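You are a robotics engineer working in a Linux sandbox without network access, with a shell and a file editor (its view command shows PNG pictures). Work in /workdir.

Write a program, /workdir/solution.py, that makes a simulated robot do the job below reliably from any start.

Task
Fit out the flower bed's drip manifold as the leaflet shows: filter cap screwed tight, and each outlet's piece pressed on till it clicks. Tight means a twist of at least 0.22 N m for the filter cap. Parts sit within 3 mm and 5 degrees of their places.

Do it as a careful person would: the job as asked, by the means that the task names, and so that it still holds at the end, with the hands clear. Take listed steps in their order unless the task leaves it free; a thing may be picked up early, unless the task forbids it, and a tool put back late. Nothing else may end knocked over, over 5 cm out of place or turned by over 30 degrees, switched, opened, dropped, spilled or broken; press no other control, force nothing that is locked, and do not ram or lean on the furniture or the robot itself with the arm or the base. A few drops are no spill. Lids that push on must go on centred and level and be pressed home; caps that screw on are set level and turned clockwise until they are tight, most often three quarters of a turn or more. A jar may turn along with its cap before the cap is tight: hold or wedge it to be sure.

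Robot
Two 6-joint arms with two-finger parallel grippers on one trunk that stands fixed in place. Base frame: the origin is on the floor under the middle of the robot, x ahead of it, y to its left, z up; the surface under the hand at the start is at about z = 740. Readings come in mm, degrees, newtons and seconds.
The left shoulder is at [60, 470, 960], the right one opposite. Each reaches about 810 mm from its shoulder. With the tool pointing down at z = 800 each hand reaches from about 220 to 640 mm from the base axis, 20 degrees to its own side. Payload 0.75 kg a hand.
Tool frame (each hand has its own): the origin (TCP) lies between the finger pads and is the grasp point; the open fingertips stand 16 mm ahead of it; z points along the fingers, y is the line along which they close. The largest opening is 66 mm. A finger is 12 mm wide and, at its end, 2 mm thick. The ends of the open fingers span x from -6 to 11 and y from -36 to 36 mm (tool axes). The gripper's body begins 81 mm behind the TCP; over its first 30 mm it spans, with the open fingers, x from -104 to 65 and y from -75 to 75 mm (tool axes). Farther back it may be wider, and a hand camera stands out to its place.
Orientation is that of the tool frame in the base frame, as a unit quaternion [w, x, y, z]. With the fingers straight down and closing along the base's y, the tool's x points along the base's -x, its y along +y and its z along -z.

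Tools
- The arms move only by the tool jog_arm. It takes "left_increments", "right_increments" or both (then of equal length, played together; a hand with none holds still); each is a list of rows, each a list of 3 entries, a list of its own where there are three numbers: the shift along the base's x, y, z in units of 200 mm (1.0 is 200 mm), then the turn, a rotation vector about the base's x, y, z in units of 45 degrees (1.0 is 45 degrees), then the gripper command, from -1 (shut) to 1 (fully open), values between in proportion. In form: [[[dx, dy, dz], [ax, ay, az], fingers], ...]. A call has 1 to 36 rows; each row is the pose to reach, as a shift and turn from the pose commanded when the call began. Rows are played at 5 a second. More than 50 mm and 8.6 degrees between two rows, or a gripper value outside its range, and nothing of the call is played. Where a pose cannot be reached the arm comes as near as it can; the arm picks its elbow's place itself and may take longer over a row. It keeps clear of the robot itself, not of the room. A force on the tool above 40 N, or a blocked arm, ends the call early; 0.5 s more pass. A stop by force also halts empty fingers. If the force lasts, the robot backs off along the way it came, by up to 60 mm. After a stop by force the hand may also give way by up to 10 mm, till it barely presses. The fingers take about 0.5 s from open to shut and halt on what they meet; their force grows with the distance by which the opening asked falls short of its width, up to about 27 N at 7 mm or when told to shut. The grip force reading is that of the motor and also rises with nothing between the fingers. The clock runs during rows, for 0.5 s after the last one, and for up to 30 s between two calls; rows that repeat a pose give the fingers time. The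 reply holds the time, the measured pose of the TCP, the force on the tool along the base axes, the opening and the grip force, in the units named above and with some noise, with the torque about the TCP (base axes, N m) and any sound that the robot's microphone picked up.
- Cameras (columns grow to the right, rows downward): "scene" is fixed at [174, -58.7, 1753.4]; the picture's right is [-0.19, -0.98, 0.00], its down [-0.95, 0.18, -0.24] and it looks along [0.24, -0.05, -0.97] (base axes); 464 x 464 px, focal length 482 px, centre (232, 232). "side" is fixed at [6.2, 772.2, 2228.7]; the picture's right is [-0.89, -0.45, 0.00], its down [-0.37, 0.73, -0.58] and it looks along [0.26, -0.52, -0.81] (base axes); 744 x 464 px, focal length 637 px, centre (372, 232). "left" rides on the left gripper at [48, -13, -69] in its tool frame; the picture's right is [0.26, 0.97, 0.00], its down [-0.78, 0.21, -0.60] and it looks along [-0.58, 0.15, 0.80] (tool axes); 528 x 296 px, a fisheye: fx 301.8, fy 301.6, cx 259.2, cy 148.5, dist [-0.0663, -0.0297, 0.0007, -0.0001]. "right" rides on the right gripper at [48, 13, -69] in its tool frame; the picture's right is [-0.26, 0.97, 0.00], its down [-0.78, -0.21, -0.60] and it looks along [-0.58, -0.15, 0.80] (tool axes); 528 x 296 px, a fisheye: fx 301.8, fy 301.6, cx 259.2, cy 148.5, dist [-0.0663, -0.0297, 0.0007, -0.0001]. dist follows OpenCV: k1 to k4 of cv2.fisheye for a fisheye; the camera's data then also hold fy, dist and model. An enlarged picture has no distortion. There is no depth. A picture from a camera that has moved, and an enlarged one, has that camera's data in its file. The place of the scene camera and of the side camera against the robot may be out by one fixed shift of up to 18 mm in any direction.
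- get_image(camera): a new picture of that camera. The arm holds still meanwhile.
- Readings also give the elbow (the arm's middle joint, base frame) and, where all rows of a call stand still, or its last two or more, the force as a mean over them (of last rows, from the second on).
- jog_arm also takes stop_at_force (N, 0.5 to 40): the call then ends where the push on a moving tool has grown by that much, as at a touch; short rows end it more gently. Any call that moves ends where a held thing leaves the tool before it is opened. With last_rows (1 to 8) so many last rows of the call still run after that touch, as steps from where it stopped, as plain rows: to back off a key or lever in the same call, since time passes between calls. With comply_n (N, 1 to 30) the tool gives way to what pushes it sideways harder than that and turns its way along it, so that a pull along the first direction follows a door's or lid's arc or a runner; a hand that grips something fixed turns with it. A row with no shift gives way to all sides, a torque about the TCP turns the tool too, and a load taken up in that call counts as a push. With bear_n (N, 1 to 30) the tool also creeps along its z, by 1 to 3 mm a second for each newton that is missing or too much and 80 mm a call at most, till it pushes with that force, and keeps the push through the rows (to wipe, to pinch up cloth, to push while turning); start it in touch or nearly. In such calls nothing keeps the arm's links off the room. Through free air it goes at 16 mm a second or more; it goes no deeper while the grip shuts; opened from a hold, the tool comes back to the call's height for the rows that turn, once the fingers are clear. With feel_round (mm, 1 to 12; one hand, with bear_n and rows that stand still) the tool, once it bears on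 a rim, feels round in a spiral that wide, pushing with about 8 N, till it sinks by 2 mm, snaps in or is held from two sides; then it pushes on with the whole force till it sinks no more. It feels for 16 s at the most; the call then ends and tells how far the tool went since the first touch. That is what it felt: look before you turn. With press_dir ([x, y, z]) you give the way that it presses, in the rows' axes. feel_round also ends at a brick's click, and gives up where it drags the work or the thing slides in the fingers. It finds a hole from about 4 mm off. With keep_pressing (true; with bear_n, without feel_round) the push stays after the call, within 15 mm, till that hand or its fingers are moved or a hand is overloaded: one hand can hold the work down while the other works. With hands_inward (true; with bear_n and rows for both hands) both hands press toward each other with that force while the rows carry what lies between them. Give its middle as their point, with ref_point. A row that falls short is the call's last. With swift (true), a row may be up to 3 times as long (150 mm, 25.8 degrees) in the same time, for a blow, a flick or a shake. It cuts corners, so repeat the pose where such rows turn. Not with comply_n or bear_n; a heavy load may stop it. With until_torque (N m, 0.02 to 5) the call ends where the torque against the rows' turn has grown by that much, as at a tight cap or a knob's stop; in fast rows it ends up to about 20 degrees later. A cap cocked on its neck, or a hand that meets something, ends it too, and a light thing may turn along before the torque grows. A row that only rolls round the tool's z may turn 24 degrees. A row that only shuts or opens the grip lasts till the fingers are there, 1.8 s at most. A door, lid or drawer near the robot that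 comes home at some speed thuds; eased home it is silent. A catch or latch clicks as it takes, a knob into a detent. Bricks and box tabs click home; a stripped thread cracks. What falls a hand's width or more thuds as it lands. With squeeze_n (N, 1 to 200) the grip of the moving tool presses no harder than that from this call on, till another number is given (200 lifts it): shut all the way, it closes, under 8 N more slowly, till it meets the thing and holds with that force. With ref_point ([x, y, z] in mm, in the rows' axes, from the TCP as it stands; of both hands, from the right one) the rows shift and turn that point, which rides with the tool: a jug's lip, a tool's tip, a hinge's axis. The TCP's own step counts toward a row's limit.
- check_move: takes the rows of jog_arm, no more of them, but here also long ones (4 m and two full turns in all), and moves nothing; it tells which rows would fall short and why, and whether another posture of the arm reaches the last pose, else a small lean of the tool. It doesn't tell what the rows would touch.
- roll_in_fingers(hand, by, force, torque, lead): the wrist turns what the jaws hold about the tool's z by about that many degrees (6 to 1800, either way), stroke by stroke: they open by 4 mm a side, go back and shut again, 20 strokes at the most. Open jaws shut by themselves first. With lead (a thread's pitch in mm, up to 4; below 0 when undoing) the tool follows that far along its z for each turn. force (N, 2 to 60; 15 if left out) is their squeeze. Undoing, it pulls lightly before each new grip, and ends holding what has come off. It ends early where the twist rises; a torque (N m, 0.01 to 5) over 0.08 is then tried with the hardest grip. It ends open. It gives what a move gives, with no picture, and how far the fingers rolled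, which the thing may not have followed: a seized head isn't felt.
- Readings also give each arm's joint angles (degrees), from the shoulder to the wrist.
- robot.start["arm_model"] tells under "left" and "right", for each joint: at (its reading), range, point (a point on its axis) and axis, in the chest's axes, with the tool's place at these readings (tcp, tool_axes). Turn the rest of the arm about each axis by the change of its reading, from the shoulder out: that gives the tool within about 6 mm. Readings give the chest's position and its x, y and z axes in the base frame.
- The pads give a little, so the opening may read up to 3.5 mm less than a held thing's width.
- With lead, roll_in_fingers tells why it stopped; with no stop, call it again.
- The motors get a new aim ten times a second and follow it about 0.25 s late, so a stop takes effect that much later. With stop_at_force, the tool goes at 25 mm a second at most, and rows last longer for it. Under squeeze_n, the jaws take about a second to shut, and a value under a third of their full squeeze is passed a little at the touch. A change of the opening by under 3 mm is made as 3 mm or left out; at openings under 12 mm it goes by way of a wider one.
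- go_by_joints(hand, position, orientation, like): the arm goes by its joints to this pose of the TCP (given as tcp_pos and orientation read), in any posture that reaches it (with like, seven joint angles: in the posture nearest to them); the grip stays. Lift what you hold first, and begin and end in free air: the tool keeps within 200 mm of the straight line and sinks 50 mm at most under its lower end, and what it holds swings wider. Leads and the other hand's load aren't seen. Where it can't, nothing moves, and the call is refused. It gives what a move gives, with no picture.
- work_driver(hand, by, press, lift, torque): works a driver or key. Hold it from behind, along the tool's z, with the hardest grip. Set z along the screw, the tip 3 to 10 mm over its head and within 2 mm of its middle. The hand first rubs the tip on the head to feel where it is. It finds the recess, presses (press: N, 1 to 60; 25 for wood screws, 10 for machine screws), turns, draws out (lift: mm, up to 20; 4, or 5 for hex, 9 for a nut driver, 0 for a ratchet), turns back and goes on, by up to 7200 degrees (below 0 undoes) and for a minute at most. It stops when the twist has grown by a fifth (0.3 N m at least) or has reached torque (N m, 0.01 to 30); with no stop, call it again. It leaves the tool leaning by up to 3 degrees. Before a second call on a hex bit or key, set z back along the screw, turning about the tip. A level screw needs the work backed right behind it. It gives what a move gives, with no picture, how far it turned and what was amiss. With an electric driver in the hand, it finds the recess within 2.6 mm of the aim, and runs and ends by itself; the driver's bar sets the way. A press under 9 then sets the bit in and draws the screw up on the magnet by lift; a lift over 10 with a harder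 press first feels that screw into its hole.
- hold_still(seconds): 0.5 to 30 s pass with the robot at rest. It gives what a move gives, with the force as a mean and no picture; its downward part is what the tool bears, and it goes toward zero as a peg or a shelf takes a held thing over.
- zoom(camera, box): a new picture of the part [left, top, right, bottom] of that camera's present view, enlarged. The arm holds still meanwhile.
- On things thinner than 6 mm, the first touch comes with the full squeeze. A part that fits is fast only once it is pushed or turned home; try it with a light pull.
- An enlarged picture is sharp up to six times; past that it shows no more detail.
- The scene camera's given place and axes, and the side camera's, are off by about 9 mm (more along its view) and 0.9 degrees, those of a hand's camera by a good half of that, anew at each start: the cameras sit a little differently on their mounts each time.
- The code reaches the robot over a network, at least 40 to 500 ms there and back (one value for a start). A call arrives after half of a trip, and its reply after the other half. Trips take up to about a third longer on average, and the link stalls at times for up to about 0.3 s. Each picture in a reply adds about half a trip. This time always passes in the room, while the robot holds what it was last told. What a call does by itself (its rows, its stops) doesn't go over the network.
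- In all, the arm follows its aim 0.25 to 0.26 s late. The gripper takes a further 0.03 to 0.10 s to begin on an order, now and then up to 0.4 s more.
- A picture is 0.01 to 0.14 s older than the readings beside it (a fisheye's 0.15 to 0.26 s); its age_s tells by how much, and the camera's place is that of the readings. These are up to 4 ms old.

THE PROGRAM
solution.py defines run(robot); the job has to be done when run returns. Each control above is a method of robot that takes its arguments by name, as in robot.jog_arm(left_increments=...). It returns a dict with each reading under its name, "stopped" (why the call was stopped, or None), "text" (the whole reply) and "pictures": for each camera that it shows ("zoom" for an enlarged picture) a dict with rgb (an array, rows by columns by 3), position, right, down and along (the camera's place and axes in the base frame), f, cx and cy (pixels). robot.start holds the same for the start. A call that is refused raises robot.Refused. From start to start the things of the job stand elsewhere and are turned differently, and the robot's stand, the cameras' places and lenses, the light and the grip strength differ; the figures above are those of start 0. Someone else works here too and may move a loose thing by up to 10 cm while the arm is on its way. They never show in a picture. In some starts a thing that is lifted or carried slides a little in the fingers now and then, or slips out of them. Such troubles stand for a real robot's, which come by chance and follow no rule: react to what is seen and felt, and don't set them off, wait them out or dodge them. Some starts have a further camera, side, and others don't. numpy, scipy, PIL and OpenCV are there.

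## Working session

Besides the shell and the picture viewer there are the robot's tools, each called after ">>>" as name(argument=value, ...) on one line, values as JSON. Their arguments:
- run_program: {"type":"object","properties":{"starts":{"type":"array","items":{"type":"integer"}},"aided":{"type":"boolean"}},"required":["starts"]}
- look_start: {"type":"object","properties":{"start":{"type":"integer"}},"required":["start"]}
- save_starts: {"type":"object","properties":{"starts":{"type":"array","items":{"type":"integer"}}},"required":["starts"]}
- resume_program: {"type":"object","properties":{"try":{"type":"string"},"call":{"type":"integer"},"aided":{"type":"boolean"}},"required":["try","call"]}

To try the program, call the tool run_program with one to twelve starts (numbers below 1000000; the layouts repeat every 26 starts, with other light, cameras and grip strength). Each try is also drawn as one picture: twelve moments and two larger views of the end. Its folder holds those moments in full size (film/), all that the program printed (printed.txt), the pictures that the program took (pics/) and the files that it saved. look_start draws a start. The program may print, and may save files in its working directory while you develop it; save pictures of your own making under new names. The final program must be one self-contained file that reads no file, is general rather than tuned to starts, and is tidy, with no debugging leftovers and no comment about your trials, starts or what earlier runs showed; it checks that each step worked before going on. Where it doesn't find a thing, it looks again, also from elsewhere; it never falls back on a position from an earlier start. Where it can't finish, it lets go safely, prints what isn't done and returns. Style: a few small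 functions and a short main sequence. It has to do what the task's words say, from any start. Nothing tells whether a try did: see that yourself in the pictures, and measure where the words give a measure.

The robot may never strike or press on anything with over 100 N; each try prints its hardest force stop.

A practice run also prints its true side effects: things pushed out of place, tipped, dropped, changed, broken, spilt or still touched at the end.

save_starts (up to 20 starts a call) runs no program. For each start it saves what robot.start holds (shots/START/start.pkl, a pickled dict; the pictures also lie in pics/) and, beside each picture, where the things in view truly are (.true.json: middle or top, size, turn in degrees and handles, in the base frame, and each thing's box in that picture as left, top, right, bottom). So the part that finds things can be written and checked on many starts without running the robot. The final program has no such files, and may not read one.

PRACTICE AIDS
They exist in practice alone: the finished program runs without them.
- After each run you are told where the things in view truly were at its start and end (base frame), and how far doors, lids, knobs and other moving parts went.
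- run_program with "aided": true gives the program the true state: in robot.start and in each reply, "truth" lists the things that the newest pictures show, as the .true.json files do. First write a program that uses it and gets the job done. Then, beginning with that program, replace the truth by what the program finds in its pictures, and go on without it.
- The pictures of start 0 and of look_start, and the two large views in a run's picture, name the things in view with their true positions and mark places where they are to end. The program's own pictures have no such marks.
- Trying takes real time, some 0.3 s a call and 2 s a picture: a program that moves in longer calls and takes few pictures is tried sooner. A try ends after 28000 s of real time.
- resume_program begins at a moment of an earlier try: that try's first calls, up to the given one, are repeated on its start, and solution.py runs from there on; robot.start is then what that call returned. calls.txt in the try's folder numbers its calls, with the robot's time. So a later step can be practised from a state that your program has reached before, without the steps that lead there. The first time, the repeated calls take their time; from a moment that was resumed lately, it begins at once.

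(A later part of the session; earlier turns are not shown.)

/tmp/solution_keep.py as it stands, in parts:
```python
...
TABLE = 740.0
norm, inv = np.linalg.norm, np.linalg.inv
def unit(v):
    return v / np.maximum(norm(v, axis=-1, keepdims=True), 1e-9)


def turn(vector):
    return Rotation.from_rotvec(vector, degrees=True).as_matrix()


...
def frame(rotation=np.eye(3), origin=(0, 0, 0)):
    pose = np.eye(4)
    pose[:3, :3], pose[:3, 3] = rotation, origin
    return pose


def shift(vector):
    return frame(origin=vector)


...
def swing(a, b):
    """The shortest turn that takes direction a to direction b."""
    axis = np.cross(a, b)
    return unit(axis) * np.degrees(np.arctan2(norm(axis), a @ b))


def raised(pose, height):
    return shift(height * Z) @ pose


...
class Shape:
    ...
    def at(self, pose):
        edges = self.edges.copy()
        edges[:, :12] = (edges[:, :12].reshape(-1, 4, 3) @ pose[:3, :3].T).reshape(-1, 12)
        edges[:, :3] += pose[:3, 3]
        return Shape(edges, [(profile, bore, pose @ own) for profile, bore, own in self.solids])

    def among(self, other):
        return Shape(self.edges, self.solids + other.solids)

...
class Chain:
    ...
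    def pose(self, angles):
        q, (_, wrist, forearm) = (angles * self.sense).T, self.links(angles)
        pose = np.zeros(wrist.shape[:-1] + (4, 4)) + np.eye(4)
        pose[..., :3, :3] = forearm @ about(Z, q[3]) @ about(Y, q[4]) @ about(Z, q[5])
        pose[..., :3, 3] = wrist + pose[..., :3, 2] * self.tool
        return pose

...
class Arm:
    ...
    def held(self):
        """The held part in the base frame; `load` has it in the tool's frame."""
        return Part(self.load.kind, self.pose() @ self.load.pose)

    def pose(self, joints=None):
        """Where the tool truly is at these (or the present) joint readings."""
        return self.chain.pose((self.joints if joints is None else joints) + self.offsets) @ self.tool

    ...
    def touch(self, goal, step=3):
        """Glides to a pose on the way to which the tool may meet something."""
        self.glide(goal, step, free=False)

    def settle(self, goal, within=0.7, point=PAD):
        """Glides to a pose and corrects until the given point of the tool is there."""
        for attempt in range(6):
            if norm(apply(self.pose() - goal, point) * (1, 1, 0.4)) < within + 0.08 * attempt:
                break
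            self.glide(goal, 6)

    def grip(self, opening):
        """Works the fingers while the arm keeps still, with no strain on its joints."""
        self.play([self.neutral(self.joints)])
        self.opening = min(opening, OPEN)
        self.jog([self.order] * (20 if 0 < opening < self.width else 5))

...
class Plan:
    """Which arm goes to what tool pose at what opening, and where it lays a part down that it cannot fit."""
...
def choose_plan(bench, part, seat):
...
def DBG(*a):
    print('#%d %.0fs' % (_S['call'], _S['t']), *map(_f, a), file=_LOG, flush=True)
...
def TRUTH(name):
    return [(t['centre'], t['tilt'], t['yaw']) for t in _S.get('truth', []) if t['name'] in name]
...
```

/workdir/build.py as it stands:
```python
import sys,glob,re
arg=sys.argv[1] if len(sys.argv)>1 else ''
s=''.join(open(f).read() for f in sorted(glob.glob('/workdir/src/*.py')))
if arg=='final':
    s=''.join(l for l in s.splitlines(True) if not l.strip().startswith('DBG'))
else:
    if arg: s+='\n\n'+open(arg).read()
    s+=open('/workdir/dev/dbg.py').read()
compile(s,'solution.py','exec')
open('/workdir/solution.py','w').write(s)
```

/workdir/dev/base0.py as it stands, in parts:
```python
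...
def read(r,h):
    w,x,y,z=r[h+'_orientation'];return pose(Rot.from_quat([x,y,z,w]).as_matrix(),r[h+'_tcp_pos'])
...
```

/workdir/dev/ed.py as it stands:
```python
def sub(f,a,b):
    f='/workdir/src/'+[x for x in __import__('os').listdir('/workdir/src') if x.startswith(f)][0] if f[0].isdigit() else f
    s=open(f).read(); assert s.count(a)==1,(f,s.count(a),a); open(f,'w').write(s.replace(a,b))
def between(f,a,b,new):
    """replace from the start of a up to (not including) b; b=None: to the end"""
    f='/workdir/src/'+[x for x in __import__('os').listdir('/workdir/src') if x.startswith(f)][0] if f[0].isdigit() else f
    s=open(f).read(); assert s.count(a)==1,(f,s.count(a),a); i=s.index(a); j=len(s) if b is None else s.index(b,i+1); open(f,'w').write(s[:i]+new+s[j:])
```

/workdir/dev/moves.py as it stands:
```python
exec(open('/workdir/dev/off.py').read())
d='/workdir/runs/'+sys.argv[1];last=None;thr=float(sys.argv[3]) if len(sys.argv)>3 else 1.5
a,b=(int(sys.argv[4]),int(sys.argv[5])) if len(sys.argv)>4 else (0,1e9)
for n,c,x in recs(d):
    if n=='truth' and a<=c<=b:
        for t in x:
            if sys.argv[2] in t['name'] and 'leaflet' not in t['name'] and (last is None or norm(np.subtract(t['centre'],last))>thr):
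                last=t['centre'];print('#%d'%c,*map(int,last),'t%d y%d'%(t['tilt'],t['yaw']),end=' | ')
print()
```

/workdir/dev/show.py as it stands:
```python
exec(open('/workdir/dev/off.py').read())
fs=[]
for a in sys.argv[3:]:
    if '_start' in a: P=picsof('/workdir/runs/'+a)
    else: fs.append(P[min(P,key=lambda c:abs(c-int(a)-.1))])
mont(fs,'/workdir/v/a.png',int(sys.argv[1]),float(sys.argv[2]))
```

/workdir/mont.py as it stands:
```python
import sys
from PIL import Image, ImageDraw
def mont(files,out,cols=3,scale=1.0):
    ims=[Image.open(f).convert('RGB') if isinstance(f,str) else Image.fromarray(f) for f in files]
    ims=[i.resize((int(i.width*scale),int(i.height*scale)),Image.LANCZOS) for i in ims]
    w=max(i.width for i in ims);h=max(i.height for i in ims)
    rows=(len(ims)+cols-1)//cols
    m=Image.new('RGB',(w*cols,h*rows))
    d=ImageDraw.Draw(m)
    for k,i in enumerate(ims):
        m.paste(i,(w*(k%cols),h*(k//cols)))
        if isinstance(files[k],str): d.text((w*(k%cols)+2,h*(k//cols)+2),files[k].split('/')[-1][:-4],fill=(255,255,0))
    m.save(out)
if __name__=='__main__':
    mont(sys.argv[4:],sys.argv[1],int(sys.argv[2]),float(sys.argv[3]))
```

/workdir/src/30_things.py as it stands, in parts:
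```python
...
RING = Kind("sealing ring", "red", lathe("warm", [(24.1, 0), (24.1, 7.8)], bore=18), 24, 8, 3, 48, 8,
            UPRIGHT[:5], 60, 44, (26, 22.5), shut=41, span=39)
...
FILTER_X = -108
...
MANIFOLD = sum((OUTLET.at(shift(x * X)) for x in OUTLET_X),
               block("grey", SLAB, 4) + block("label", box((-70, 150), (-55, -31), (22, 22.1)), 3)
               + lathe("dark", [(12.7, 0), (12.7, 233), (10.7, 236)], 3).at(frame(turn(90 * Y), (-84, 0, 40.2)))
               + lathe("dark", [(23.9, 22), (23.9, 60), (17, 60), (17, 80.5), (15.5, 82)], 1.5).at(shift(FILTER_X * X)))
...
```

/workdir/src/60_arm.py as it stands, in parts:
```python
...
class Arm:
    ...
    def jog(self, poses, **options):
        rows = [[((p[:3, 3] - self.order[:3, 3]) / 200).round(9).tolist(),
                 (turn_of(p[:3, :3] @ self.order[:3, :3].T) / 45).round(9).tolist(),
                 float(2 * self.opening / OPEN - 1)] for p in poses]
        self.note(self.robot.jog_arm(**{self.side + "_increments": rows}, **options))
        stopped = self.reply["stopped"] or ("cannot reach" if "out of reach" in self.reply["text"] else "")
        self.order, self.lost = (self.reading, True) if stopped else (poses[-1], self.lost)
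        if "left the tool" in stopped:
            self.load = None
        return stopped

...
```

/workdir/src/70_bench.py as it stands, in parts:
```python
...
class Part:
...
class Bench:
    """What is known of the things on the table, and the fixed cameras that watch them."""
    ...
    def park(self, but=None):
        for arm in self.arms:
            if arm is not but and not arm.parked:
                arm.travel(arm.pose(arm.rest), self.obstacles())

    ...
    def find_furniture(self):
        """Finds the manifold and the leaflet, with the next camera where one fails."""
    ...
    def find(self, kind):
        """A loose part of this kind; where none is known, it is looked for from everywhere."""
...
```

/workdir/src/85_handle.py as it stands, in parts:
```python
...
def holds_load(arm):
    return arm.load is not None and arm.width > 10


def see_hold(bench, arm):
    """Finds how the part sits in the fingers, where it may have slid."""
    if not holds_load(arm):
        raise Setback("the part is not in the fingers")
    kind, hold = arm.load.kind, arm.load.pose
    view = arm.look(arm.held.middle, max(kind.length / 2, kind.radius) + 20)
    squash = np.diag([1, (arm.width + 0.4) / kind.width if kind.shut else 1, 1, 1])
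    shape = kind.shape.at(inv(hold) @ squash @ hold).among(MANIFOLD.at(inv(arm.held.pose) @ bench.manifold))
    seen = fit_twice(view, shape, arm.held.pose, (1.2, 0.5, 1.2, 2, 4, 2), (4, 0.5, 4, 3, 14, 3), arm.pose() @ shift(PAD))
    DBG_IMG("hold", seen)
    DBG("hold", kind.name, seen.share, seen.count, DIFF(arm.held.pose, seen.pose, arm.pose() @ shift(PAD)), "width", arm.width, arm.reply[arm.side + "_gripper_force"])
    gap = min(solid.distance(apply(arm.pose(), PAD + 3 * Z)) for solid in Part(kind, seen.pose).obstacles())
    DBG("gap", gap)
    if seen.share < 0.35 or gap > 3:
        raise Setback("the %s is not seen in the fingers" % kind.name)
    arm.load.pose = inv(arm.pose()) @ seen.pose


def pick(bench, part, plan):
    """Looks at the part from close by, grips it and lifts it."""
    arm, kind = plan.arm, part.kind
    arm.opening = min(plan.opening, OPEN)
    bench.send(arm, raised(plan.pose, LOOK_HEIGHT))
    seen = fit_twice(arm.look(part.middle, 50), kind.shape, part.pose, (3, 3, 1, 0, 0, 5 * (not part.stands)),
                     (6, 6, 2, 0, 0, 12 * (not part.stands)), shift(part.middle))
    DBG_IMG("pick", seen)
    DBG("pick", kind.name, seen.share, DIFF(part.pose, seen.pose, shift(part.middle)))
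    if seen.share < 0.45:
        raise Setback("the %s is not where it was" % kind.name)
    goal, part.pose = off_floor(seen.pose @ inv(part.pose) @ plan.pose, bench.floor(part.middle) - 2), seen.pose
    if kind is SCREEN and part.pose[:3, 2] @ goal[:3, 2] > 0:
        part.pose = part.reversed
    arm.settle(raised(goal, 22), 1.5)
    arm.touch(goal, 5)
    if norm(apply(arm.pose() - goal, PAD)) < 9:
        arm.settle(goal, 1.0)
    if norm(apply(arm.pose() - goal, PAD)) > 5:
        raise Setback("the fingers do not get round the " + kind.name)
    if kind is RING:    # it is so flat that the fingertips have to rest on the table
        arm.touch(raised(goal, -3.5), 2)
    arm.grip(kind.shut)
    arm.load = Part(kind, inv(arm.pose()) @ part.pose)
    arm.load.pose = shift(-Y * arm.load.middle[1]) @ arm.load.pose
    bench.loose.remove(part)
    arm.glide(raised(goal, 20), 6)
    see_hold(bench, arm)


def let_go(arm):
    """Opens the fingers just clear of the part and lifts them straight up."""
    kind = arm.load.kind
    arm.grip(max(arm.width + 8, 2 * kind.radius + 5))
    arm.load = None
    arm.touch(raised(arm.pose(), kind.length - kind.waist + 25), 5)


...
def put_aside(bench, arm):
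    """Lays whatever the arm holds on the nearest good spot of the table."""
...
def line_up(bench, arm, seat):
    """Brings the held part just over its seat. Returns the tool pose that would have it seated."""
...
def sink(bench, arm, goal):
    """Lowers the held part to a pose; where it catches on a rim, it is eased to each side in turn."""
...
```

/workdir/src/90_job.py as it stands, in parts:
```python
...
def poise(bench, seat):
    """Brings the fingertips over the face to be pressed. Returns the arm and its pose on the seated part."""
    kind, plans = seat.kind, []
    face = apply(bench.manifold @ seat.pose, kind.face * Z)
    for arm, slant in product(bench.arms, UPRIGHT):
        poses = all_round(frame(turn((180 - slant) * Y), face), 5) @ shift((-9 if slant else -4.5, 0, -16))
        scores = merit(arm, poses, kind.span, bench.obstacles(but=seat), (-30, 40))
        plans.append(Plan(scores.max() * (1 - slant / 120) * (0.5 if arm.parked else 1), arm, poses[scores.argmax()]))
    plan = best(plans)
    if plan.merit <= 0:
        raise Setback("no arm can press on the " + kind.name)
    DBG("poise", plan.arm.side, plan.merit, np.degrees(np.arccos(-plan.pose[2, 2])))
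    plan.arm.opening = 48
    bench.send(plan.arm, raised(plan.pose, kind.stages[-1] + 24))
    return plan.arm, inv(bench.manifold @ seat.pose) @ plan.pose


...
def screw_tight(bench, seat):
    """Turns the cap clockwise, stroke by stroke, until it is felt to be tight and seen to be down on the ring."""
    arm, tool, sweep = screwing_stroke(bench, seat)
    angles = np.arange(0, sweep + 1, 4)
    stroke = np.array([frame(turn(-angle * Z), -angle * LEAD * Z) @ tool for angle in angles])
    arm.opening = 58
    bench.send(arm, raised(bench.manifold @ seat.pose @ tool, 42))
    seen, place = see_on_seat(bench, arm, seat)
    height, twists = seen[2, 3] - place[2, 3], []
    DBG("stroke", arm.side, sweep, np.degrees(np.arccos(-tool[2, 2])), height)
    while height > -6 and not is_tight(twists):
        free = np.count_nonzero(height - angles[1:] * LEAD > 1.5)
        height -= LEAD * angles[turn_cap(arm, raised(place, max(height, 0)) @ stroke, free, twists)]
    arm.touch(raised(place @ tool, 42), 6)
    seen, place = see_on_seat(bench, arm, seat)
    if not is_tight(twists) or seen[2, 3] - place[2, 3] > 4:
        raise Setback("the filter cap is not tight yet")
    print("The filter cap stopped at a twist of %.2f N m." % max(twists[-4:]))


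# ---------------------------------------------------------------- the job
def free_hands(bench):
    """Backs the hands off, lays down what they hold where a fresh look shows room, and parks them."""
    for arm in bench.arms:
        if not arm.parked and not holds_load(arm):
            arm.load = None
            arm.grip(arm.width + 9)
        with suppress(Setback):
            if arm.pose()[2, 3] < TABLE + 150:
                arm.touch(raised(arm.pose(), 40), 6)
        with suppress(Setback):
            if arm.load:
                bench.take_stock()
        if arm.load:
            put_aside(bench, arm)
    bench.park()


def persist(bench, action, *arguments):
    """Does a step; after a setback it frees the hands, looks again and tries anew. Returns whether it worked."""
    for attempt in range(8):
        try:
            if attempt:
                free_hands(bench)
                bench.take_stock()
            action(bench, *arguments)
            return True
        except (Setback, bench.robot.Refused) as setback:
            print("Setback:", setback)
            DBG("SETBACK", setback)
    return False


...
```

```bash
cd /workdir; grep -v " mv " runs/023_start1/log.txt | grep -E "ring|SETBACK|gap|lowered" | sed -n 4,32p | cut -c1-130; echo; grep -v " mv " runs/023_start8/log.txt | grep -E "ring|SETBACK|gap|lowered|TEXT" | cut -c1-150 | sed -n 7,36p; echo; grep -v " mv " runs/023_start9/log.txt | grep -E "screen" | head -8
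```

```text
#89 218s gap -4.78
#89 218s lowered [-0.77  0.5   1.93] 1.39
#95 227s PLAN sealing ring left 0.77 False
#98 240s pick sealing ring 0.89 [1.4 0.3 0.8 0.  0.  0. ]
#105 257s hold sealing ring 0.53 135.15 [ 3.3  0.5  7.5 -4.2 14.8 -0.1] width 41.00 0.00
#105 257s gap 3.23
#105 257s SETBACK the sealing ring is not seen in the fingers
#114 269s recognise [463.71 259.93 754.  ] [(0.83, 'sealing ring', ([0., 0., 1.]))]
#132 306s recognise [463.6 260.3 754. ] [(0.83, 'sealing ring', ([0., 0., 1.]))]
#137 306s PLAN sealing ring left 0.77 False
#140 330s pick sealing ring 0.88 [1.5 0.5 1.1 0.  0.  0. ]
#149 351s hold sealing ring 0.88 208.79 [ 1.  -0.   0.  -0.9 -0.9 -1.4] width 41.20 1.10
#149 351s gap -2.57
#153 360s hold sealing ring 0.78 184.27 [-0.3 -0.2  0.2 -0.2  0.9  0.2] width 41.20 0.10
#153 360s gap -2.80
#157 371s lower sealing ring [-0.69  1.12 -0.94] w 45.40
#159 375s lower sealing ring [-0.14  0.26  0.76] w 45.40
#160 375s hold sealing ring 0.61 145.75 [ 0.7 -0.3 -2.  -0.2  4.6  0.1] width 45.40 28.60
#160 375s gap -0.89
#160 375s lowered [ 1.08  0.02 25.49] 4.60
#167 392s on seat sealing ring 0.57 108.30 [-0.9  1.  12.9 -0.8  0.2  0. ]
#178 416s on seat sealing ring 0.58 111.81 [-0.8  0.3 11.9  0.2  0.5  0. ]
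#188 438s on seat sealing ring 0.67 129.09 [ 0.5  0.7 13.6  0.   0.2  0. ]
#198 460s on seat sealing ring 0.67 128.33 [ 0.3  0.7 13.5 -0.1  0.2  0. ]
#202 474s SETBACK the sealing ring does not go down
#222 512s on seat sealing ring 0.69 130.25 [ 0.6  0.6 13.9 -0.3  0.2  0. ]
#230 530s on seat sealing ring 0.68 129.23 [ 0.5  0.6 13.9 -0.1  0.2  0. ]
#237 546s on seat sealing ring 0.69 133.18 [ 0.4  0.9 14.2  0.7  0.3  0. ]
#245 564s on seat sealing ring 0.67 129.38 [ 0.4  0.7 14.1  0.4  0.2  0. ]

#124 282s gap -4.74
#129 293s gap -4.45
#129 293s lowered [-0.03 -1.37 -0.48] 1.04
#135 303s PLAN sealing ring left 0.67 True
#138 318s pick sealing ring 0.92 [-2.4 -2.1  0.6  0.   0.   0. ]
#146 335s hold sealing ring 0.93 219.97 [-0.4  0.1 -0.2 -0.4 -1.2  0.3] width 39.40 1.50
#146 335s gap -2.72
#148 340s hold sealing ring 0.93 218.87 [-0.  -0.   0.  -0.1 -0.   0.5] width 39.40 1.70
#148 340s gap -2.76
#152 350s PLAN sealing ring right 0.78 False
#157 370s pick sealing ring 0.91 [ 2.3  0.1 -2.4 -0.  -0.   0. ]
#164 386s hold sealing ring 0.78 185.12 [ 0.7  0.2 -1.1  1.6 -0.6 -1. ] width 39.60 1.00
#164 386s gap -1.87
#168 395s hold sealing ring 0.80 186.85 [ 0.1  0.1 -0.2 -0.5  0.2 -1.1] width 39.60 0.90
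#168 395s gap -1.67
#173 406s lower sealing ring [ 0.15  0.03 -0.06] w 45.60
#174 408s lower sealing ring [1.75 0.31 1.45] w 45.60
#175 408s hold sealing ring 0.61 147.36 [ 0.5  0.4 -1.7  0.8  4.8  0.6] width 45.60 23.40
#175 408s gap -0.07
#175 408s lowered [ 2.62 -0.77 25.68] 4.97
#181 419s on seat sealing ring 0.39 74.86 [ 0.3 -2.  15.3 -0.5 -1.2 -0. ]
#185 429s TEXT right ['stopped in row 4 (right hand): the held thing left the tool; the commanded pose is now the measured one']
#185 429s SETBACK the right arm stopped in row 4 (right hand): the held thing left the tool; the commanded pose is now the measured one
#203 457s on seat sealing ring 0.36 69.48 [-0.3 -1.4 14.4  0.  -0.1  0. ]
#209 469s on seat sealing ring 0.33 62.53 [-0.8 -0.7 11.1  0.6 -0.3  0. ]
#209 469s SETBACK the sealing ring is not seen on its seat
#226 496s on seat sealing ring 0.34 62.50 [ 0.5 -1.  27.1  1.6 -2.   0. ]
#226 496s SETBACK the sealing ring is not seen on its seat
#237 509s recognise [ 451.68 -312.73  776.  ] [(0.3, 'sealing ring', ([0., 0., 1.]))]
#238 509s recognise [ 483.38 -288.86  776.  ] [(0.29, 'sealing ring', ([0., 0., 1.]))]

#51 136s recognise [377.55 113.32 754.  ] [(0.72, 'filter screen', ([0., 0., 1.]))]
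#61 136s PLAN filter screen left 0.55 False
#64 167s pick filter screen 0.09 [-1.3  5.2  0.2  0.   0.   0. ]
#64 167s SETBACK the filter screen is not where it was
#73 182s recognise [377.42 113.38 754.  ] [(0.72, 'filter screen', ([0., 0., 1.]))]
#81 182s PLAN filter screen left 0.53 False
#84 203s pick filter screen 0.09 [-1.6  3.6  0.2  0.   0.   0. ]
#84 203s SETBACK the filter screen is not where it was
```

```bash
cd /workdir && R=runs/023_start; python3 mont.py v/a.png 4 0.6 ${R}1/d0105_hold.jpg ${R}1/d0160_hold.jpg ${R}1/d0167_on_seat.jpg ${R}1/d0245_on_seat.jpg ${R}8/d0175_hold.jpg ${R}8/d0181_on_seat.jpg ${R}8/d0209_on_seat.jpg ${R}9/d0064_pick.jpg; python3 dev/moves.py 023_start1 ring 0.3 90 260;  python3 dev/moves.py 023_start8 ring 0.3 165 230; python3 dev/moves.py 023_start5 ring 0.3 100 400
```

```text
#90 464 260 744 t0 y-85 | #104 462 261 744 t0 y-81 | #147 463 261 744 t0 y-81 | #148 462 262 763 t0 y-81 | #150 469 139 865 t1 y-108 | #151 470 139 854 t2 y-108 | #154 469 139 850 t1 y-108 | #155 471 137 853 t2 y-108 | #156 469 139 852 t1 y-108 | #157 469 140 829 t1 y-108 | #158 469 138 829 t1 y-108 | #159 469 139 827 t1 y-108 | #161 470 140 827 t1 y-108 | #162 470 139 818 t25 y-107 | #174 469 139 818 t21 y-101 | #179 469 139 817 t19 y-101 | #180 470 138 817 t19 y-103 | 
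#165 453 -290 863 t2 y-58 | #166 454 -290 854 t1 y-58 | #169 456 -291 851 t1 y-58 | #170 453 -292 850 t1 y-58 | #171 455 -291 850 t1 y-58 | #172 454 -291 851 t1 y-58 | #173 455 -291 830 t1 y-58 | #174 456 -291 828 t1 y-58 | #176 456 -290 828 t1 y-58 | #177 455 -291 818 t20 y-56 | #183 455 -291 817 t20 y-56 | #184 455 -291 818 t21 y-54 | #185 454 -291 817 t20 y-52 | #205 455 -292 817 t21 y-55 | 
#100 375 295 744 t0 y129 | #166 375 295 764 t0 y130 | #168 498 276 864 t1 y-133 | #169 497 276 855 t1 y-133 | #172 497 275 851 t1 y-133 | #173 498 276 831 t1 y-132 | #174 497 276 831 t1 y-132 | #175 498 276 827 t1 y-132 | #178 498 276 818 t22 y-132 | #186 498 275 818 t20 y-131 | #203 498 275 817 t19 y-131 | #276 498 275 816 t16 y-130 | #299 498 275 815 t14 y-129 | #321 497 274 804 t0 y-129 | #351 496 274 804 t0 y-129 | #363 497 274 804 t0 y-129 | #390 498 274 804 t0 y-129 | 
```

View /workdir/v/a.png

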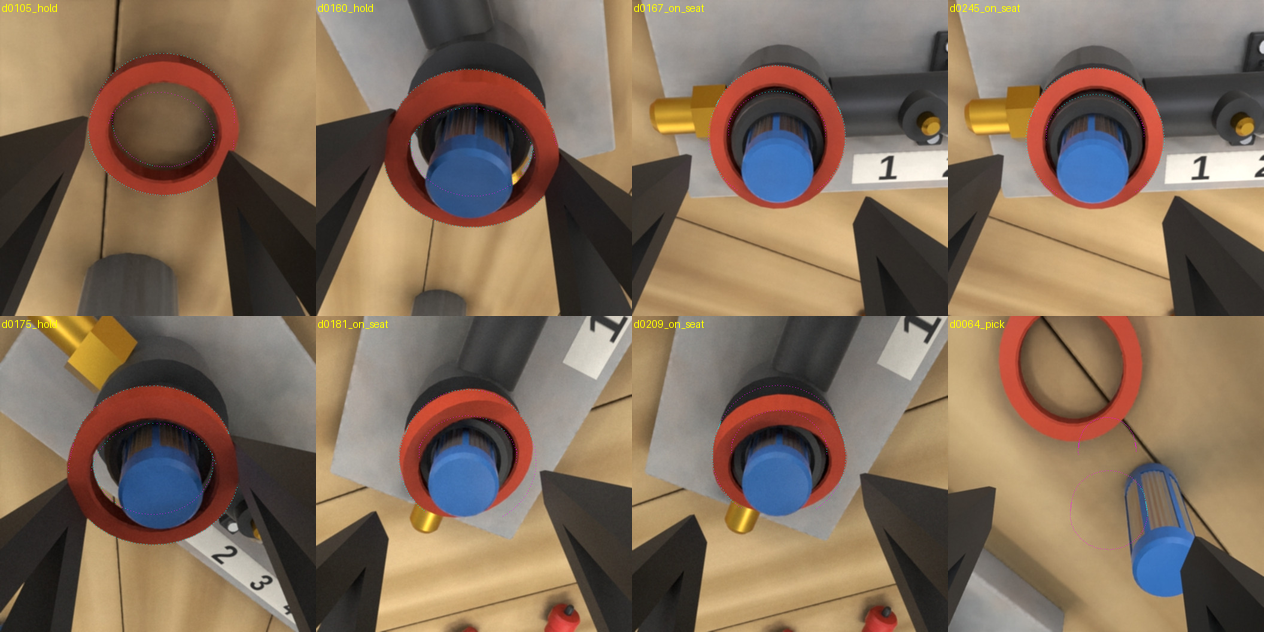

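```bash
cd /workdir && cat > /tmp/e.py <<'E'
exec(open('/workdir/dev/ed.py').read())
sub('85','''    squash = np.diag([1, (arm.width + 0.4) / kind.width if kind.shut else 1, 1, 1])
    shape = kind.shape.at(inv(hold) @ squash @ hold).among(MANIFOLD.at(inv(arm.held.pose) @ bench.manifold))
''','''    squash = np.diag([1, (arm.width + 0.4) / kind.width if arm.width < kind.shut + 3 else 1, 1, 1])
    shape = kind.shape.at(inv(hold) @ squash @ hold).among(bench.shape().at(inv(arm.held.pose) @ bench.manifold))
''')
sub('90','np.degrees(np.arccos(-plan.pose[2, 2]))','norm(swing(plan.pose[:3, 2], -Z))')
sub('90','np.degrees(np.arccos(-tool[2, 2]))','norm(swing(tool[:3, 2], -Z))')
E
python3 /tmp/e.py; cat > dev/m_ring.py <<'E'
_set_on = set_on
def set_on(bench, arm, seat):
    if seat.kind is not RING:
        return _set_on(bench, arm, seat)
    goal = line_up(bench, arm, seat)
    spot = (goal @ arm.load.pose)[:3, 3]
    ey = unit(goal[:3, 1] * (1, 1, 0)); ex = np.cross(Z, ey)
    def state(tag):
        see_hold(bench, arm)
        c, t, _ = TRUTH('sealing ring')[0]
        off = arm.held.pose[:3, 3] - spot; z = arm.held.pose[:3, 2]
        return '%s seen %.1f %.1f z%.1f lean %.0f %.0f true z%.0f t%d' % (tag, off @ ex, off @ ey, off[2], 57 * z @ ex, 57 * z @ ey, c[2] - 804, t)
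    for dx, dy in ((0, 0), (2, 0), (-2, 0), (0, 2), (0, -2), (3, 0), (-3, 0)):
        arm.touch(raised(goal, 29))
        see_hold(bench, arm)
        upright = turn(swing(arm.held.pose[:3, 2], Z)) @ arm.held.pose[:3, :3]
        goal = frame(upright, spot) @ inv(arm.load.pose)
        g = shift(dx * ex + dy * ey) @ goal
        arm.settle(raised(g, 25), 0.6, arm.load.pose[:3, 3])
        out = [state('at25')]
        out.append(state('18:%d' % sink(bench, arm, raised(g, 18))))
        z = arm.held.pose[:3, 2] * (1, 1, 0)
        if norm(z) > 0.08:
            g = shift(-2.5 * unit(z)) @ g
            arm.touch(raised(g, 18))
            out.append(state('shift'))
        out.append(state('10:%d' % sink(bench, arm, raised(g, 10))))
        print(dx, dy, ' | '.join(out), TRUTH('drip manifold')[0][0][:2])
    let_go(arm)
    raise KeyboardInterrupt
_run0 = run
def run(robot):
    try: _run0(robot)
    except KeyboardInterrupt: pass
E
python3 build.py dev/m_ring.py; python3 dev/show.py 2 0.8 023_start9 51 73
```

```text
(no output)
```

>>> run_program(starts=[0,25], aided=true)

```text
start 0: the program ran to its end; ended at 924 s after 458 calls; force stops 0; side effects: drip seal on the floor; picture: runs/024_start0/film.png
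truly, at the start (base frame, mm): drip manifold middle [477.0, -85.0, 781.0], turned -91.0 degrees; filter screen middle [520.0, 199.0, 771.0], turned -153.0 degrees; sealing ring middle [356.0, 95.0, 744.0], turned -132.0 degrees; filter cap middle [634.0, 241.0, 762.0], turned 153.0 degrees; dripper middle [590.0, -142.0, 751.0], turned -32.0 degrees; sprayer middle [629.0, -363.0, 750.0], turned 129.0 degrees; dripper middle [432.0, -330.0, 751.0], turned -115.0 degrees; bubbler middle [414.0, -424.0, 752.0], turned 164.0 degrees; dripper middle [544.0, -320.0, 751.0], turned -118.0 degrees; stopper middle [584.0, -429.0, 749.0], turned -140.0 degrees
truly, at the end (base frame, mm): drip manifold middle [474.0, -83.0, 781.0], turned -91.0 degrees; filter screen middle [475.0, 24.0, 811.0], turned -109.0 degrees; sealing ring middle [-527.0, 621.0, 24.0], turned 171.0 degrees; filter cap middle [634.0, 241.0, 762.0], turned 153.0 degrees; dripper middle [590.0, -142.0, 751.0], turned -32.0 degrees; sprayer middle [629.0, -363.0, 750.0], turned 129.0 degrees; dripper middle [432.0, -330.0, 751.0], turned -115.0 degrees; bubbler middle [414.0, -424.0, 752.0], turned 164.0 degrees; dripper middle [544.0, -320.0, 751.0], turned -118.0 degrees; stopper middle [584.0, -429.0, 749.0], turned -140.0 degrees
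0 0 at25 seen -0.6 -0.5 z26.1 lean 0 -0 true z27 t0 | 18:1 seen -2.0 -0.4 z20.0 lean 1 -0 true z21 t0 | 10:1 seen -0.4 -0.3 z12.4 lean -10 -2 true z13 t11 [477.0, -85.0]
2 0 at25 seen 1.4 -0.9 z26.9 lean 0 -0 true z27 t0 | 18:1 seen 1.7 -0.5 z19.0 lean 0 -0 true z20 t0 | 10:1 seen 0.3 -0.4 z12.1 lean 1 -0 true z13 t0 [475.0, -84.0]
-2 0 at25 seen -1.6 0.1 z25.6 lean -0 -0 true z26 t0 | 18:1 seen 0.0 -1.1 z18.3 lean -6 -1 true z19 t7 | shift seen 0.0 0.6 z19.6 lean -6 -1 true z20 t6 | 10:1 seen 1.7 -0.2 z13.2 lean -19 -3 true z13 t20 [475.0, -84.0]
0 2 at25 seen 0.2 1.5 z26.2 lean 0 -0 true z26 t0 | 18:1 seen 0.2 1.5 z20.5 lean -3 -0 true z21 t3 | 10:1 seen 4.6 -0.3 z12.5 lean -19 -1 true z12 t19 [475.0, -84.0]
Setback: the left arm cannot reach
Setback: no sealing ring is to be seen
Setback: no sealing ring is to be seen
Setback: no sealing ring is to be seen
Setback: no sealing ring is to be seen
Setback: no sealing ring is to be seen
Setback: no sealing ring is to be seen
Setback: no sealing ring is to be seen
Not done: sealing ring, filter cap, red dripper, sprayer, green dripper, bubbler, red dripper, stopper

start 25: the program ran to its end; ended at 1089 s after 578 calls; force stops 0; side effects: none; picture: runs/024_start25/film.png
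truly, at the start (base frame, mm): drip manifold middle [542.0, -54.0, 781.0], turned -89.0 degrees; filter screen middle [423.0, 38.0, 771.0], turned 73.0 degrees; sealing ring middle [494.0, 190.0, 744.0], turned 67.0 degrees; filter cap middle [641.0, -37.0, 762.0], turned -87.0 degrees; dripper middle [672.0, -233.0, 751.0], turned 144.0 degrees; sprayer middle [499.0, -323.0, 750.0], turned -173.0 degrees; dripper middle [408.0, -68.0, 751.0], turned 81.0 degrees; bubbler middle [342.0, -460.0, 752.0], turned 118.0 degrees; dripper middle [379.0, -346.0, 751.0], turned 23.0 degrees; stopper middle [559.0, -266.0, 749.0], turned -144.0 degrees
truly, at the end (base frame, mm): drip manifold middle [538.0, -52.0, 781.0], turned -88.0 degrees; filter screen middle [533.0, 57.0, 811.0], turned 140.0 degrees; sealing ring middle [536.0, 55.0, 818.0], turned 141.0 degrees; filter cap middle [641.0, -37.0, 762.0], turned -87.0 degrees; dripper middle [672.0, -233.0, 751.0], turned 144.0 degrees; sprayer middle [499.0, -323.0, 750.0], turned -173.0 degrees; dripper middle [408.0, -68.0, 751.0], turned 81.0 degrees; bubbler middle [342.0, -460.0, 752.0], turned 118.0 degrees; dripper middle [379.0, -346.0, 751.0], turned 23.0 degrees; stopper middle [559.0, -266.0, 749.0], turned -144.0 degrees
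0 0 at25 seen 0.3 -0.2 z25.0 lean 1 0 true z25 t1 | 18:1 seen -0.1 1.0 z18.2 lean 0 -0 true z18 t0 | 10:1 seen 0.6 0.4 z9.5 lean -0 0 true z10 t1 [542.0, -54.0]
2 0 at25 seen 2.0 0.0 z26.1 lean -2 -0 true z26 t3 | 18:1 seen 3.1 0.4 z15.3 lean -0 0 true z16 t1 | 10:1 seen 3.2 0.6 z7.1 lean -0 -0 true z7 t1 [540.0, -53.0]
-2 0 at25 seen -1.3 0.1 z25.1 lean -0 0 true z25 t1 | 18:1 seen -1.0 0.1 z19.6 lean -8 -1 true z20 t9 | shift seen 2.8 0.6 z16.2 lean -10 -1 true z16 t10 | 10:1 seen 3.8 0.3 z12.1 lean -19 -2 true z12 t20 [539.0, -53.0]
0 2 at25 seen 1.3 2.3 z22.8 lean -0 0 true z23 t1 | 18:1 seen 2.6 1.6 z18.0 lean -5 -0 true z18 t6 | shift seen 3.0 1.8 z18.3 lean -5 -1 true z18 t6 | 10:1 seen 6.1 1.5 z11.1 lean -11 -1 true z10 t11 [539.0, -52.0]
0 -2 at25 seen 1.6 -1.3 z22.8 lean -0 0 true z22 t1 | 18:0 seen -0.6 -2.8 z22.5 lean -0 -0 true z22 t0 | 10:0 seen -1.5 -2.5 z21.7 lean -4 -1 true z21 t5 [538.0, -52.0]
Setback: the left arm cannot reach
Setback: no sealing ring is to be seen
Setback: no sealing ring is to be seen
Setback: no sealing ring is to be seen
Setback: no sealing ring is to be seen
Setback: no sealing ring is to be seen
Setback: no sealing ring is to be seen
Setback: no sealing ring is to be seen
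Not done: sealing ring, filter cap, red dripper, sprayer, green dripper, bubbler, red dripper, stopper
```

```bash
cd /workdir; grep -v " mv " runs/024_start0/log.txt | grep -B3 -A8 -m1 SETBACK | cut -c1-150; python3 dev/moves.py 024_start0 ring 3 120 170;  grep -v " mv " runs/023_start7/log.txt | grep -E "(pick|hold|PLAN) sealing|SETBACK" | cut -c1-130; python3 dev/moves.py 023_start7 ring 0.5 80 190; python3 dev/show.py 2 0.6 023_start9 51 73
```

```text
#158 350s gap -1.88
#160 353s hold sealing ring 0.88 76.01 [-0.5  0.1  0.5 -0.  -0.3 -0. ] width 45.90 16.00
#160 353s gap -2.07
#160 353s SETBACK the left arm cannot reach
#161 356s TEXT left ['stopped in row 5 (left hand): the held thing left the tool; the commanded pose is now the measured one']
#162 356s regain left False
#166 365s furniture scene 0.68 [472.82 -85.68 739.94] -91.14 0.98 [ 698.65 -122.68  738.59] -2.86
#168 365s recognise [ 642.17 -357.16  754.  ] [(0.95, 'sprayer', ([0.9, 0.4, 0. ]))]
#169 365s recognise [ 589.99 -147.47  754.  ] [(0.94, 'red dripper', ([-0.8,  0.5,  0. ]))]
#170 365s recognise [ 536.79 -324.48  754.  ] [(0.89, 'red dripper', ([0.5, 0.9, 0. ]))]
#171 365s recognise [ 426.04 -333.74  754.  ] [(0.85, 'green dripper', ([0.4, 0.9, 0. ]))]
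#172 365s recognise [ 409.22 -425.41  754.  ] [(0.95, 'bubbler', ([ 1. , -0.3,  0. ]))]
#120 477 24 831 t0 y130 | #125 476 24 824 t0 y129 | #127 477 23 817 t0 y129 | #129 478 23 833 t0 y129 | #131 479 22 830 t0 y129 | #134 481 21 826 t0 y129 | #136 478 23 823 t7 y129 | #140 478 23 819 t17 y127 | #143 477 23 833 t20 y125 | #145 479 25 830 t0 y125 | #150 479 24 825 t2 y124 | #153 479 22 822 t11 y122 | #156 477 24 818 t16 y121 | #159 478 23 834 t18 y120 | #161 477 24 855 t19 y120 | #163 200 641 1005 t64 y-160 | 
#86 208s PLAN sealing ring left 0.53 True
#90 226s pick sealing ring 0.86 [-0.5 -0.4  1.1  0.   0.   0. ]
#97 242s hold sealing ring 0.80 186.00 [-0.6 -0.1 -0.3 -0.3 -1.3  1.9] width 41.30 0.70
#99 250s hold sealing ring 0.81 188.85 [-0.  -0.   0.   0.4 -0.1  2.2] width 41.30 0.20
#103 260s PLAN sealing ring right 0.77 False
#108 280s pick sealing ring 0.87 [-0.7  1.4  0.5  0.   0.   0. ]
#116 298s hold sealing ring 0.55 147.52 [ 5.5  0.8  7.8  0.5  9.8 -1.1] width 41.00 0.10
#116 298s SETBACK the sealing ring is not seen in the fingers
#147 343s PLAN sealing ring right 0.77 False
#150 363s pick sealing ring 0.92 [0.2 0.2 1.6 0.  0.  0. ]
#157 379s hold sealing ring 0.83 200.63 [ 0.3 -0.  -0.5  0.7 -0.7  0.1] width 41.30 0.90
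#161 389s hold sealing ring 0.86 209.20 [ 0.   0.  -0.1 -0.   0.1  0.3] width 41.30 0.80
#171 408s hold sealing ring 0.62 148.91 [ 0.7  0.4 -2.   0.   4.8  0.5] width 45.60 21.80
#209 503s SETBACK the right arm stopped in row 5 (right hand): the held thing left the tool; the commanded pose is now the measure
#80 622 244 744 t0 y81 | #96 622 245 763 t0 y82 | #97 621 245 763 t0 y82 | #98 267 -1 769 t0 y-48 | #100 269 -3 744 t0 y-48 | #114 269 -1 744 t0 y-48 | #115 268 -4 744 t0 y-48 | #155 268 -3 744 t0 y-47 | #156 268 -4 765 t0 y-47 | #158 435 -228 864 t1 y49 | #159 435 -229 855 t1 y48 | #162 435 -230 851 t1 y48 | #163 434 -231 830 t1 y49 | #165 436 -231 828 t1 y48 | #166 435 -231 829 t1 y48 | #167 436 -231 829 t1 y48 | #170 435 -230 827 t1 y48 | #173 436 -231 804 t0 y44 | 
```

```bash
cd /workdir && cat > /tmp/e.py <<'E'
exec(open('/workdir/dev/ed.py').read())
sub('60','''        if "left the tool" in stopped:
            self.load = None
''','')
between('90','def free_hands','def persist','''def free_hands(bench):
    """Backs the hands off, lays down what they may still hold, and parks them."""
    for arm in bench.arms:
        if not arm.parked and not holds_load(arm):
            arm.load = None
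            arm.grip(arm.width + 9)
        with suppress(Setback):
            if arm.pose()[2, 3] < TABLE + 150:
                arm.touch(raised(arm.pose(), 40), 6)
        if arm.load:
            with suppress(Setback):
                bench.find_furniture()
            put_aside(bench, arm)
    bench.park()


''')
sub('85','''    arm.load = Part(kind, inv(arm.pose()) @ part.pose)
''','''    DBG("gripped", arm.width, arm.reply[arm.side + "_gripper_force"], (arm.pose() - goal)[:3, 3], norm(swing(goal[:3, 2], -Z)))
    arm.load = Part(kind, inv(arm.pose()) @ part.pose)
''')
E
python3 /tmp/e.py; cat > dev/m_ring2.py <<'E'
def run(robot):
    bench = Bench(robot)
    persist(bench, Bench.take_stock)
    seat = Part(RING, shift((FILTER_X, 0, 60)))
    part = bench.find(RING)
    plan0 = choose_plan(bench, part, seat)
    rel = plan0.pose[:3, 3] - part.pose[:3, 3]
    for shut in (41, 37, 33) * 5:
        RING.shut = shut
        plan = Plan(1, plan0.arm, frame(plan0.pose[:3, :3], part.pose[:3, 3] + rel), plan0.opening)
        arm = plan.arm
        try:
            pick(bench, part, plan)
            here = arm.pose()
            arm.touch(raised(here, 80), 25)
            arm.touch(here, 25)
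            see_hold(bench, arm)
        except Setback as s:
            print(shut, s)
        arm.touch(plan.pose, 6)
        if arm.load:
            let_go(arm)
        part = Part(RING, frame(part.pose[:3, :3], (*part.pose[:2, 3], TABLE)))
        bench.loose = [p for p in bench.loose if p.kind is not RING] + [part]
E
python3 build.py dev/m_ring2.py; grep -v " mv " runs/023_start7/log.txt | awk '/^#(19[0-9]|20[0-9]) /' | cut -c1-200
```

```text
#191 455s hold filter cap 0.68 127.90 [ 0.1 -0.1 -0.2 -0.1 -0.2 -0.3] width 44.60 32.80
#191 455s gap -12.71
#195 465s PLAN filter cap right 0.95 False
#200 486s pick filter cap 0.48 [-1.8  1.9  0.8 -0.  -0.  -0. ]
#208 500s hold filter cap 0.70 135.06 [-0.3  0.2  0.9  1.2  0.7 -0. ] width 45.60 32.50
#208 500s gap -12.22
#209 503s TEXT right ['stopped in row 5 (right hand): the held thing left the tool; the commanded pose is now the measured one']
#209 503s SETBACK the right arm stopped in row 5 (right hand): the held thing left the tool; the commanded pose is now the measured one
```

>>> run_program(starts=[1,7], aided=true)

```text
start 1: the program ran to its end; ended at 697 s after 308 calls; force stops 0; side effects: none; picture: runs/025_start1/film.png
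truly, at the start (base frame, mm): drip manifold middle [519.0, 42.0, 781.0], turned -62.0 degrees; filter screen middle [560.0, 257.0, 771.0], turned -57.0 degrees; sealing ring middle [464.0, 260.0, 744.0], turned -85.0 degrees; filter cap middle [464.0, 350.0, 762.0], turned 119.0 degrees; dripper middle [449.0, -383.0, 751.0], turned 114.0 degrees; sprayer middle [344.0, -264.0, 750.0], turned 168.0 degrees; dripper middle [490.0, -233.0, 751.0], turned 79.0 degrees; bubbler middle [334.0, -13.0, 752.0], turned -22.0 degrees; dripper middle [403.0, -241.0, 751.0], turned -20.0 degrees; stopper middle [625.0, -211.0, 749.0], turned 79.0 degrees
truly, at the end (base frame, mm): drip manifold middle [519.0, 42.0, 781.0], turned -62.0 degrees; filter screen middle [560.0, 257.0, 771.0], turned -57.0 degrees; sealing ring middle [476.0, 261.0, 744.0], turned -81.0 degrees; filter cap middle [520.0, 338.0, 762.0], turned 122.0 degrees; dripper middle [449.0, -383.0, 751.0], turned 114.0 degrees; sprayer middle [344.0, -264.0, 750.0], turned 168.0 degrees; dripper middle [490.0, -233.0, 751.0], turned 79.0 degrees; bubbler middle [334.0, -13.0, 752.0], turned -22.0 degrees; dripper middle [403.0, -241.0, 751.0], turned -20.0 degrees; stopper middle [625.0, -211.0, 749.0], turned 79.0 degrees; manifold leaflet middle [790.0, 157.0, 873.0], turned -99.0 degrees
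41 the sealing ring is not seen in the fingers
41 the sealing ring is not seen in the fingers
41 the sealing ring is not seen in the fingers

start 7: the program ran to its end; ended at 633 s after 292 calls; force stops 0; side effects: none; picture: runs/025_start7/film.png
truly, at the start (base frame, mm): drip manifold middle [415.0, -125.0, 781.0], turned 101.0 degrees; filter screen middle [393.0, 80.0, 771.0], turned -120.0 degrees; sealing ring middle [622.0, 244.0, 744.0], turned 81.0 degrees; filter cap middle [453.0, 121.0, 762.0], turned 90.0 degrees; dripper middle [244.0, -253.0, 751.0], turned -138.0 degrees; sprayer middle [355.0, -356.0, 750.0], turned -83.0 degrees; dripper middle [648.0, -158.0, 751.0], turned 44.0 degrees; bubbler middle [555.0, -366.0, 752.0], turned 69.0 degrees; dripper middle [608.0, -368.0, 751.0], turned -105.0 degrees; stopper middle [557.0, -87.0, 749.0], turned -111.0 degrees
truly, at the end (base frame, mm): drip manifold middle [415.0, -125.0, 781.0], turned 101.0 degrees; filter screen middle [393.0, 80.0, 771.0], turned -120.0 degrees; sealing ring middle [624.0, 246.0, 744.0], turned 85.0 degrees; filter cap middle [453.0, 121.0, 762.0], turned 90.0 degrees; dripper middle [244.0, -253.0, 751.0], turned -138.0 degrees; sprayer middle [355.0, -356.0, 750.0], turned -83.0 degrees; dripper middle [648.0, -158.0, 751.0], turned 44.0 degrees; bubbler middle [555.0, -366.0, 752.0], turned 69.0 degrees; dripper middle [608.0, -368.0, 751.0], turned -105.0 degrees; stopper middle [557.0, -87.0, 749.0], turned -111.0 degrees; manifold leaflet middle [797.0, 58.0, 873.0], turned -89.0 degrees
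41 the sealing ring is not seen in the fingers
41 the sealing ring is not seen in the fingers
41 the sealing ring is not seen in the fingers
41 the sealing ring is not seen in the fingers
37 the left arm stopped in row 9 (left hand): the held thing left the tool; the commanded pose is now the measured one
```

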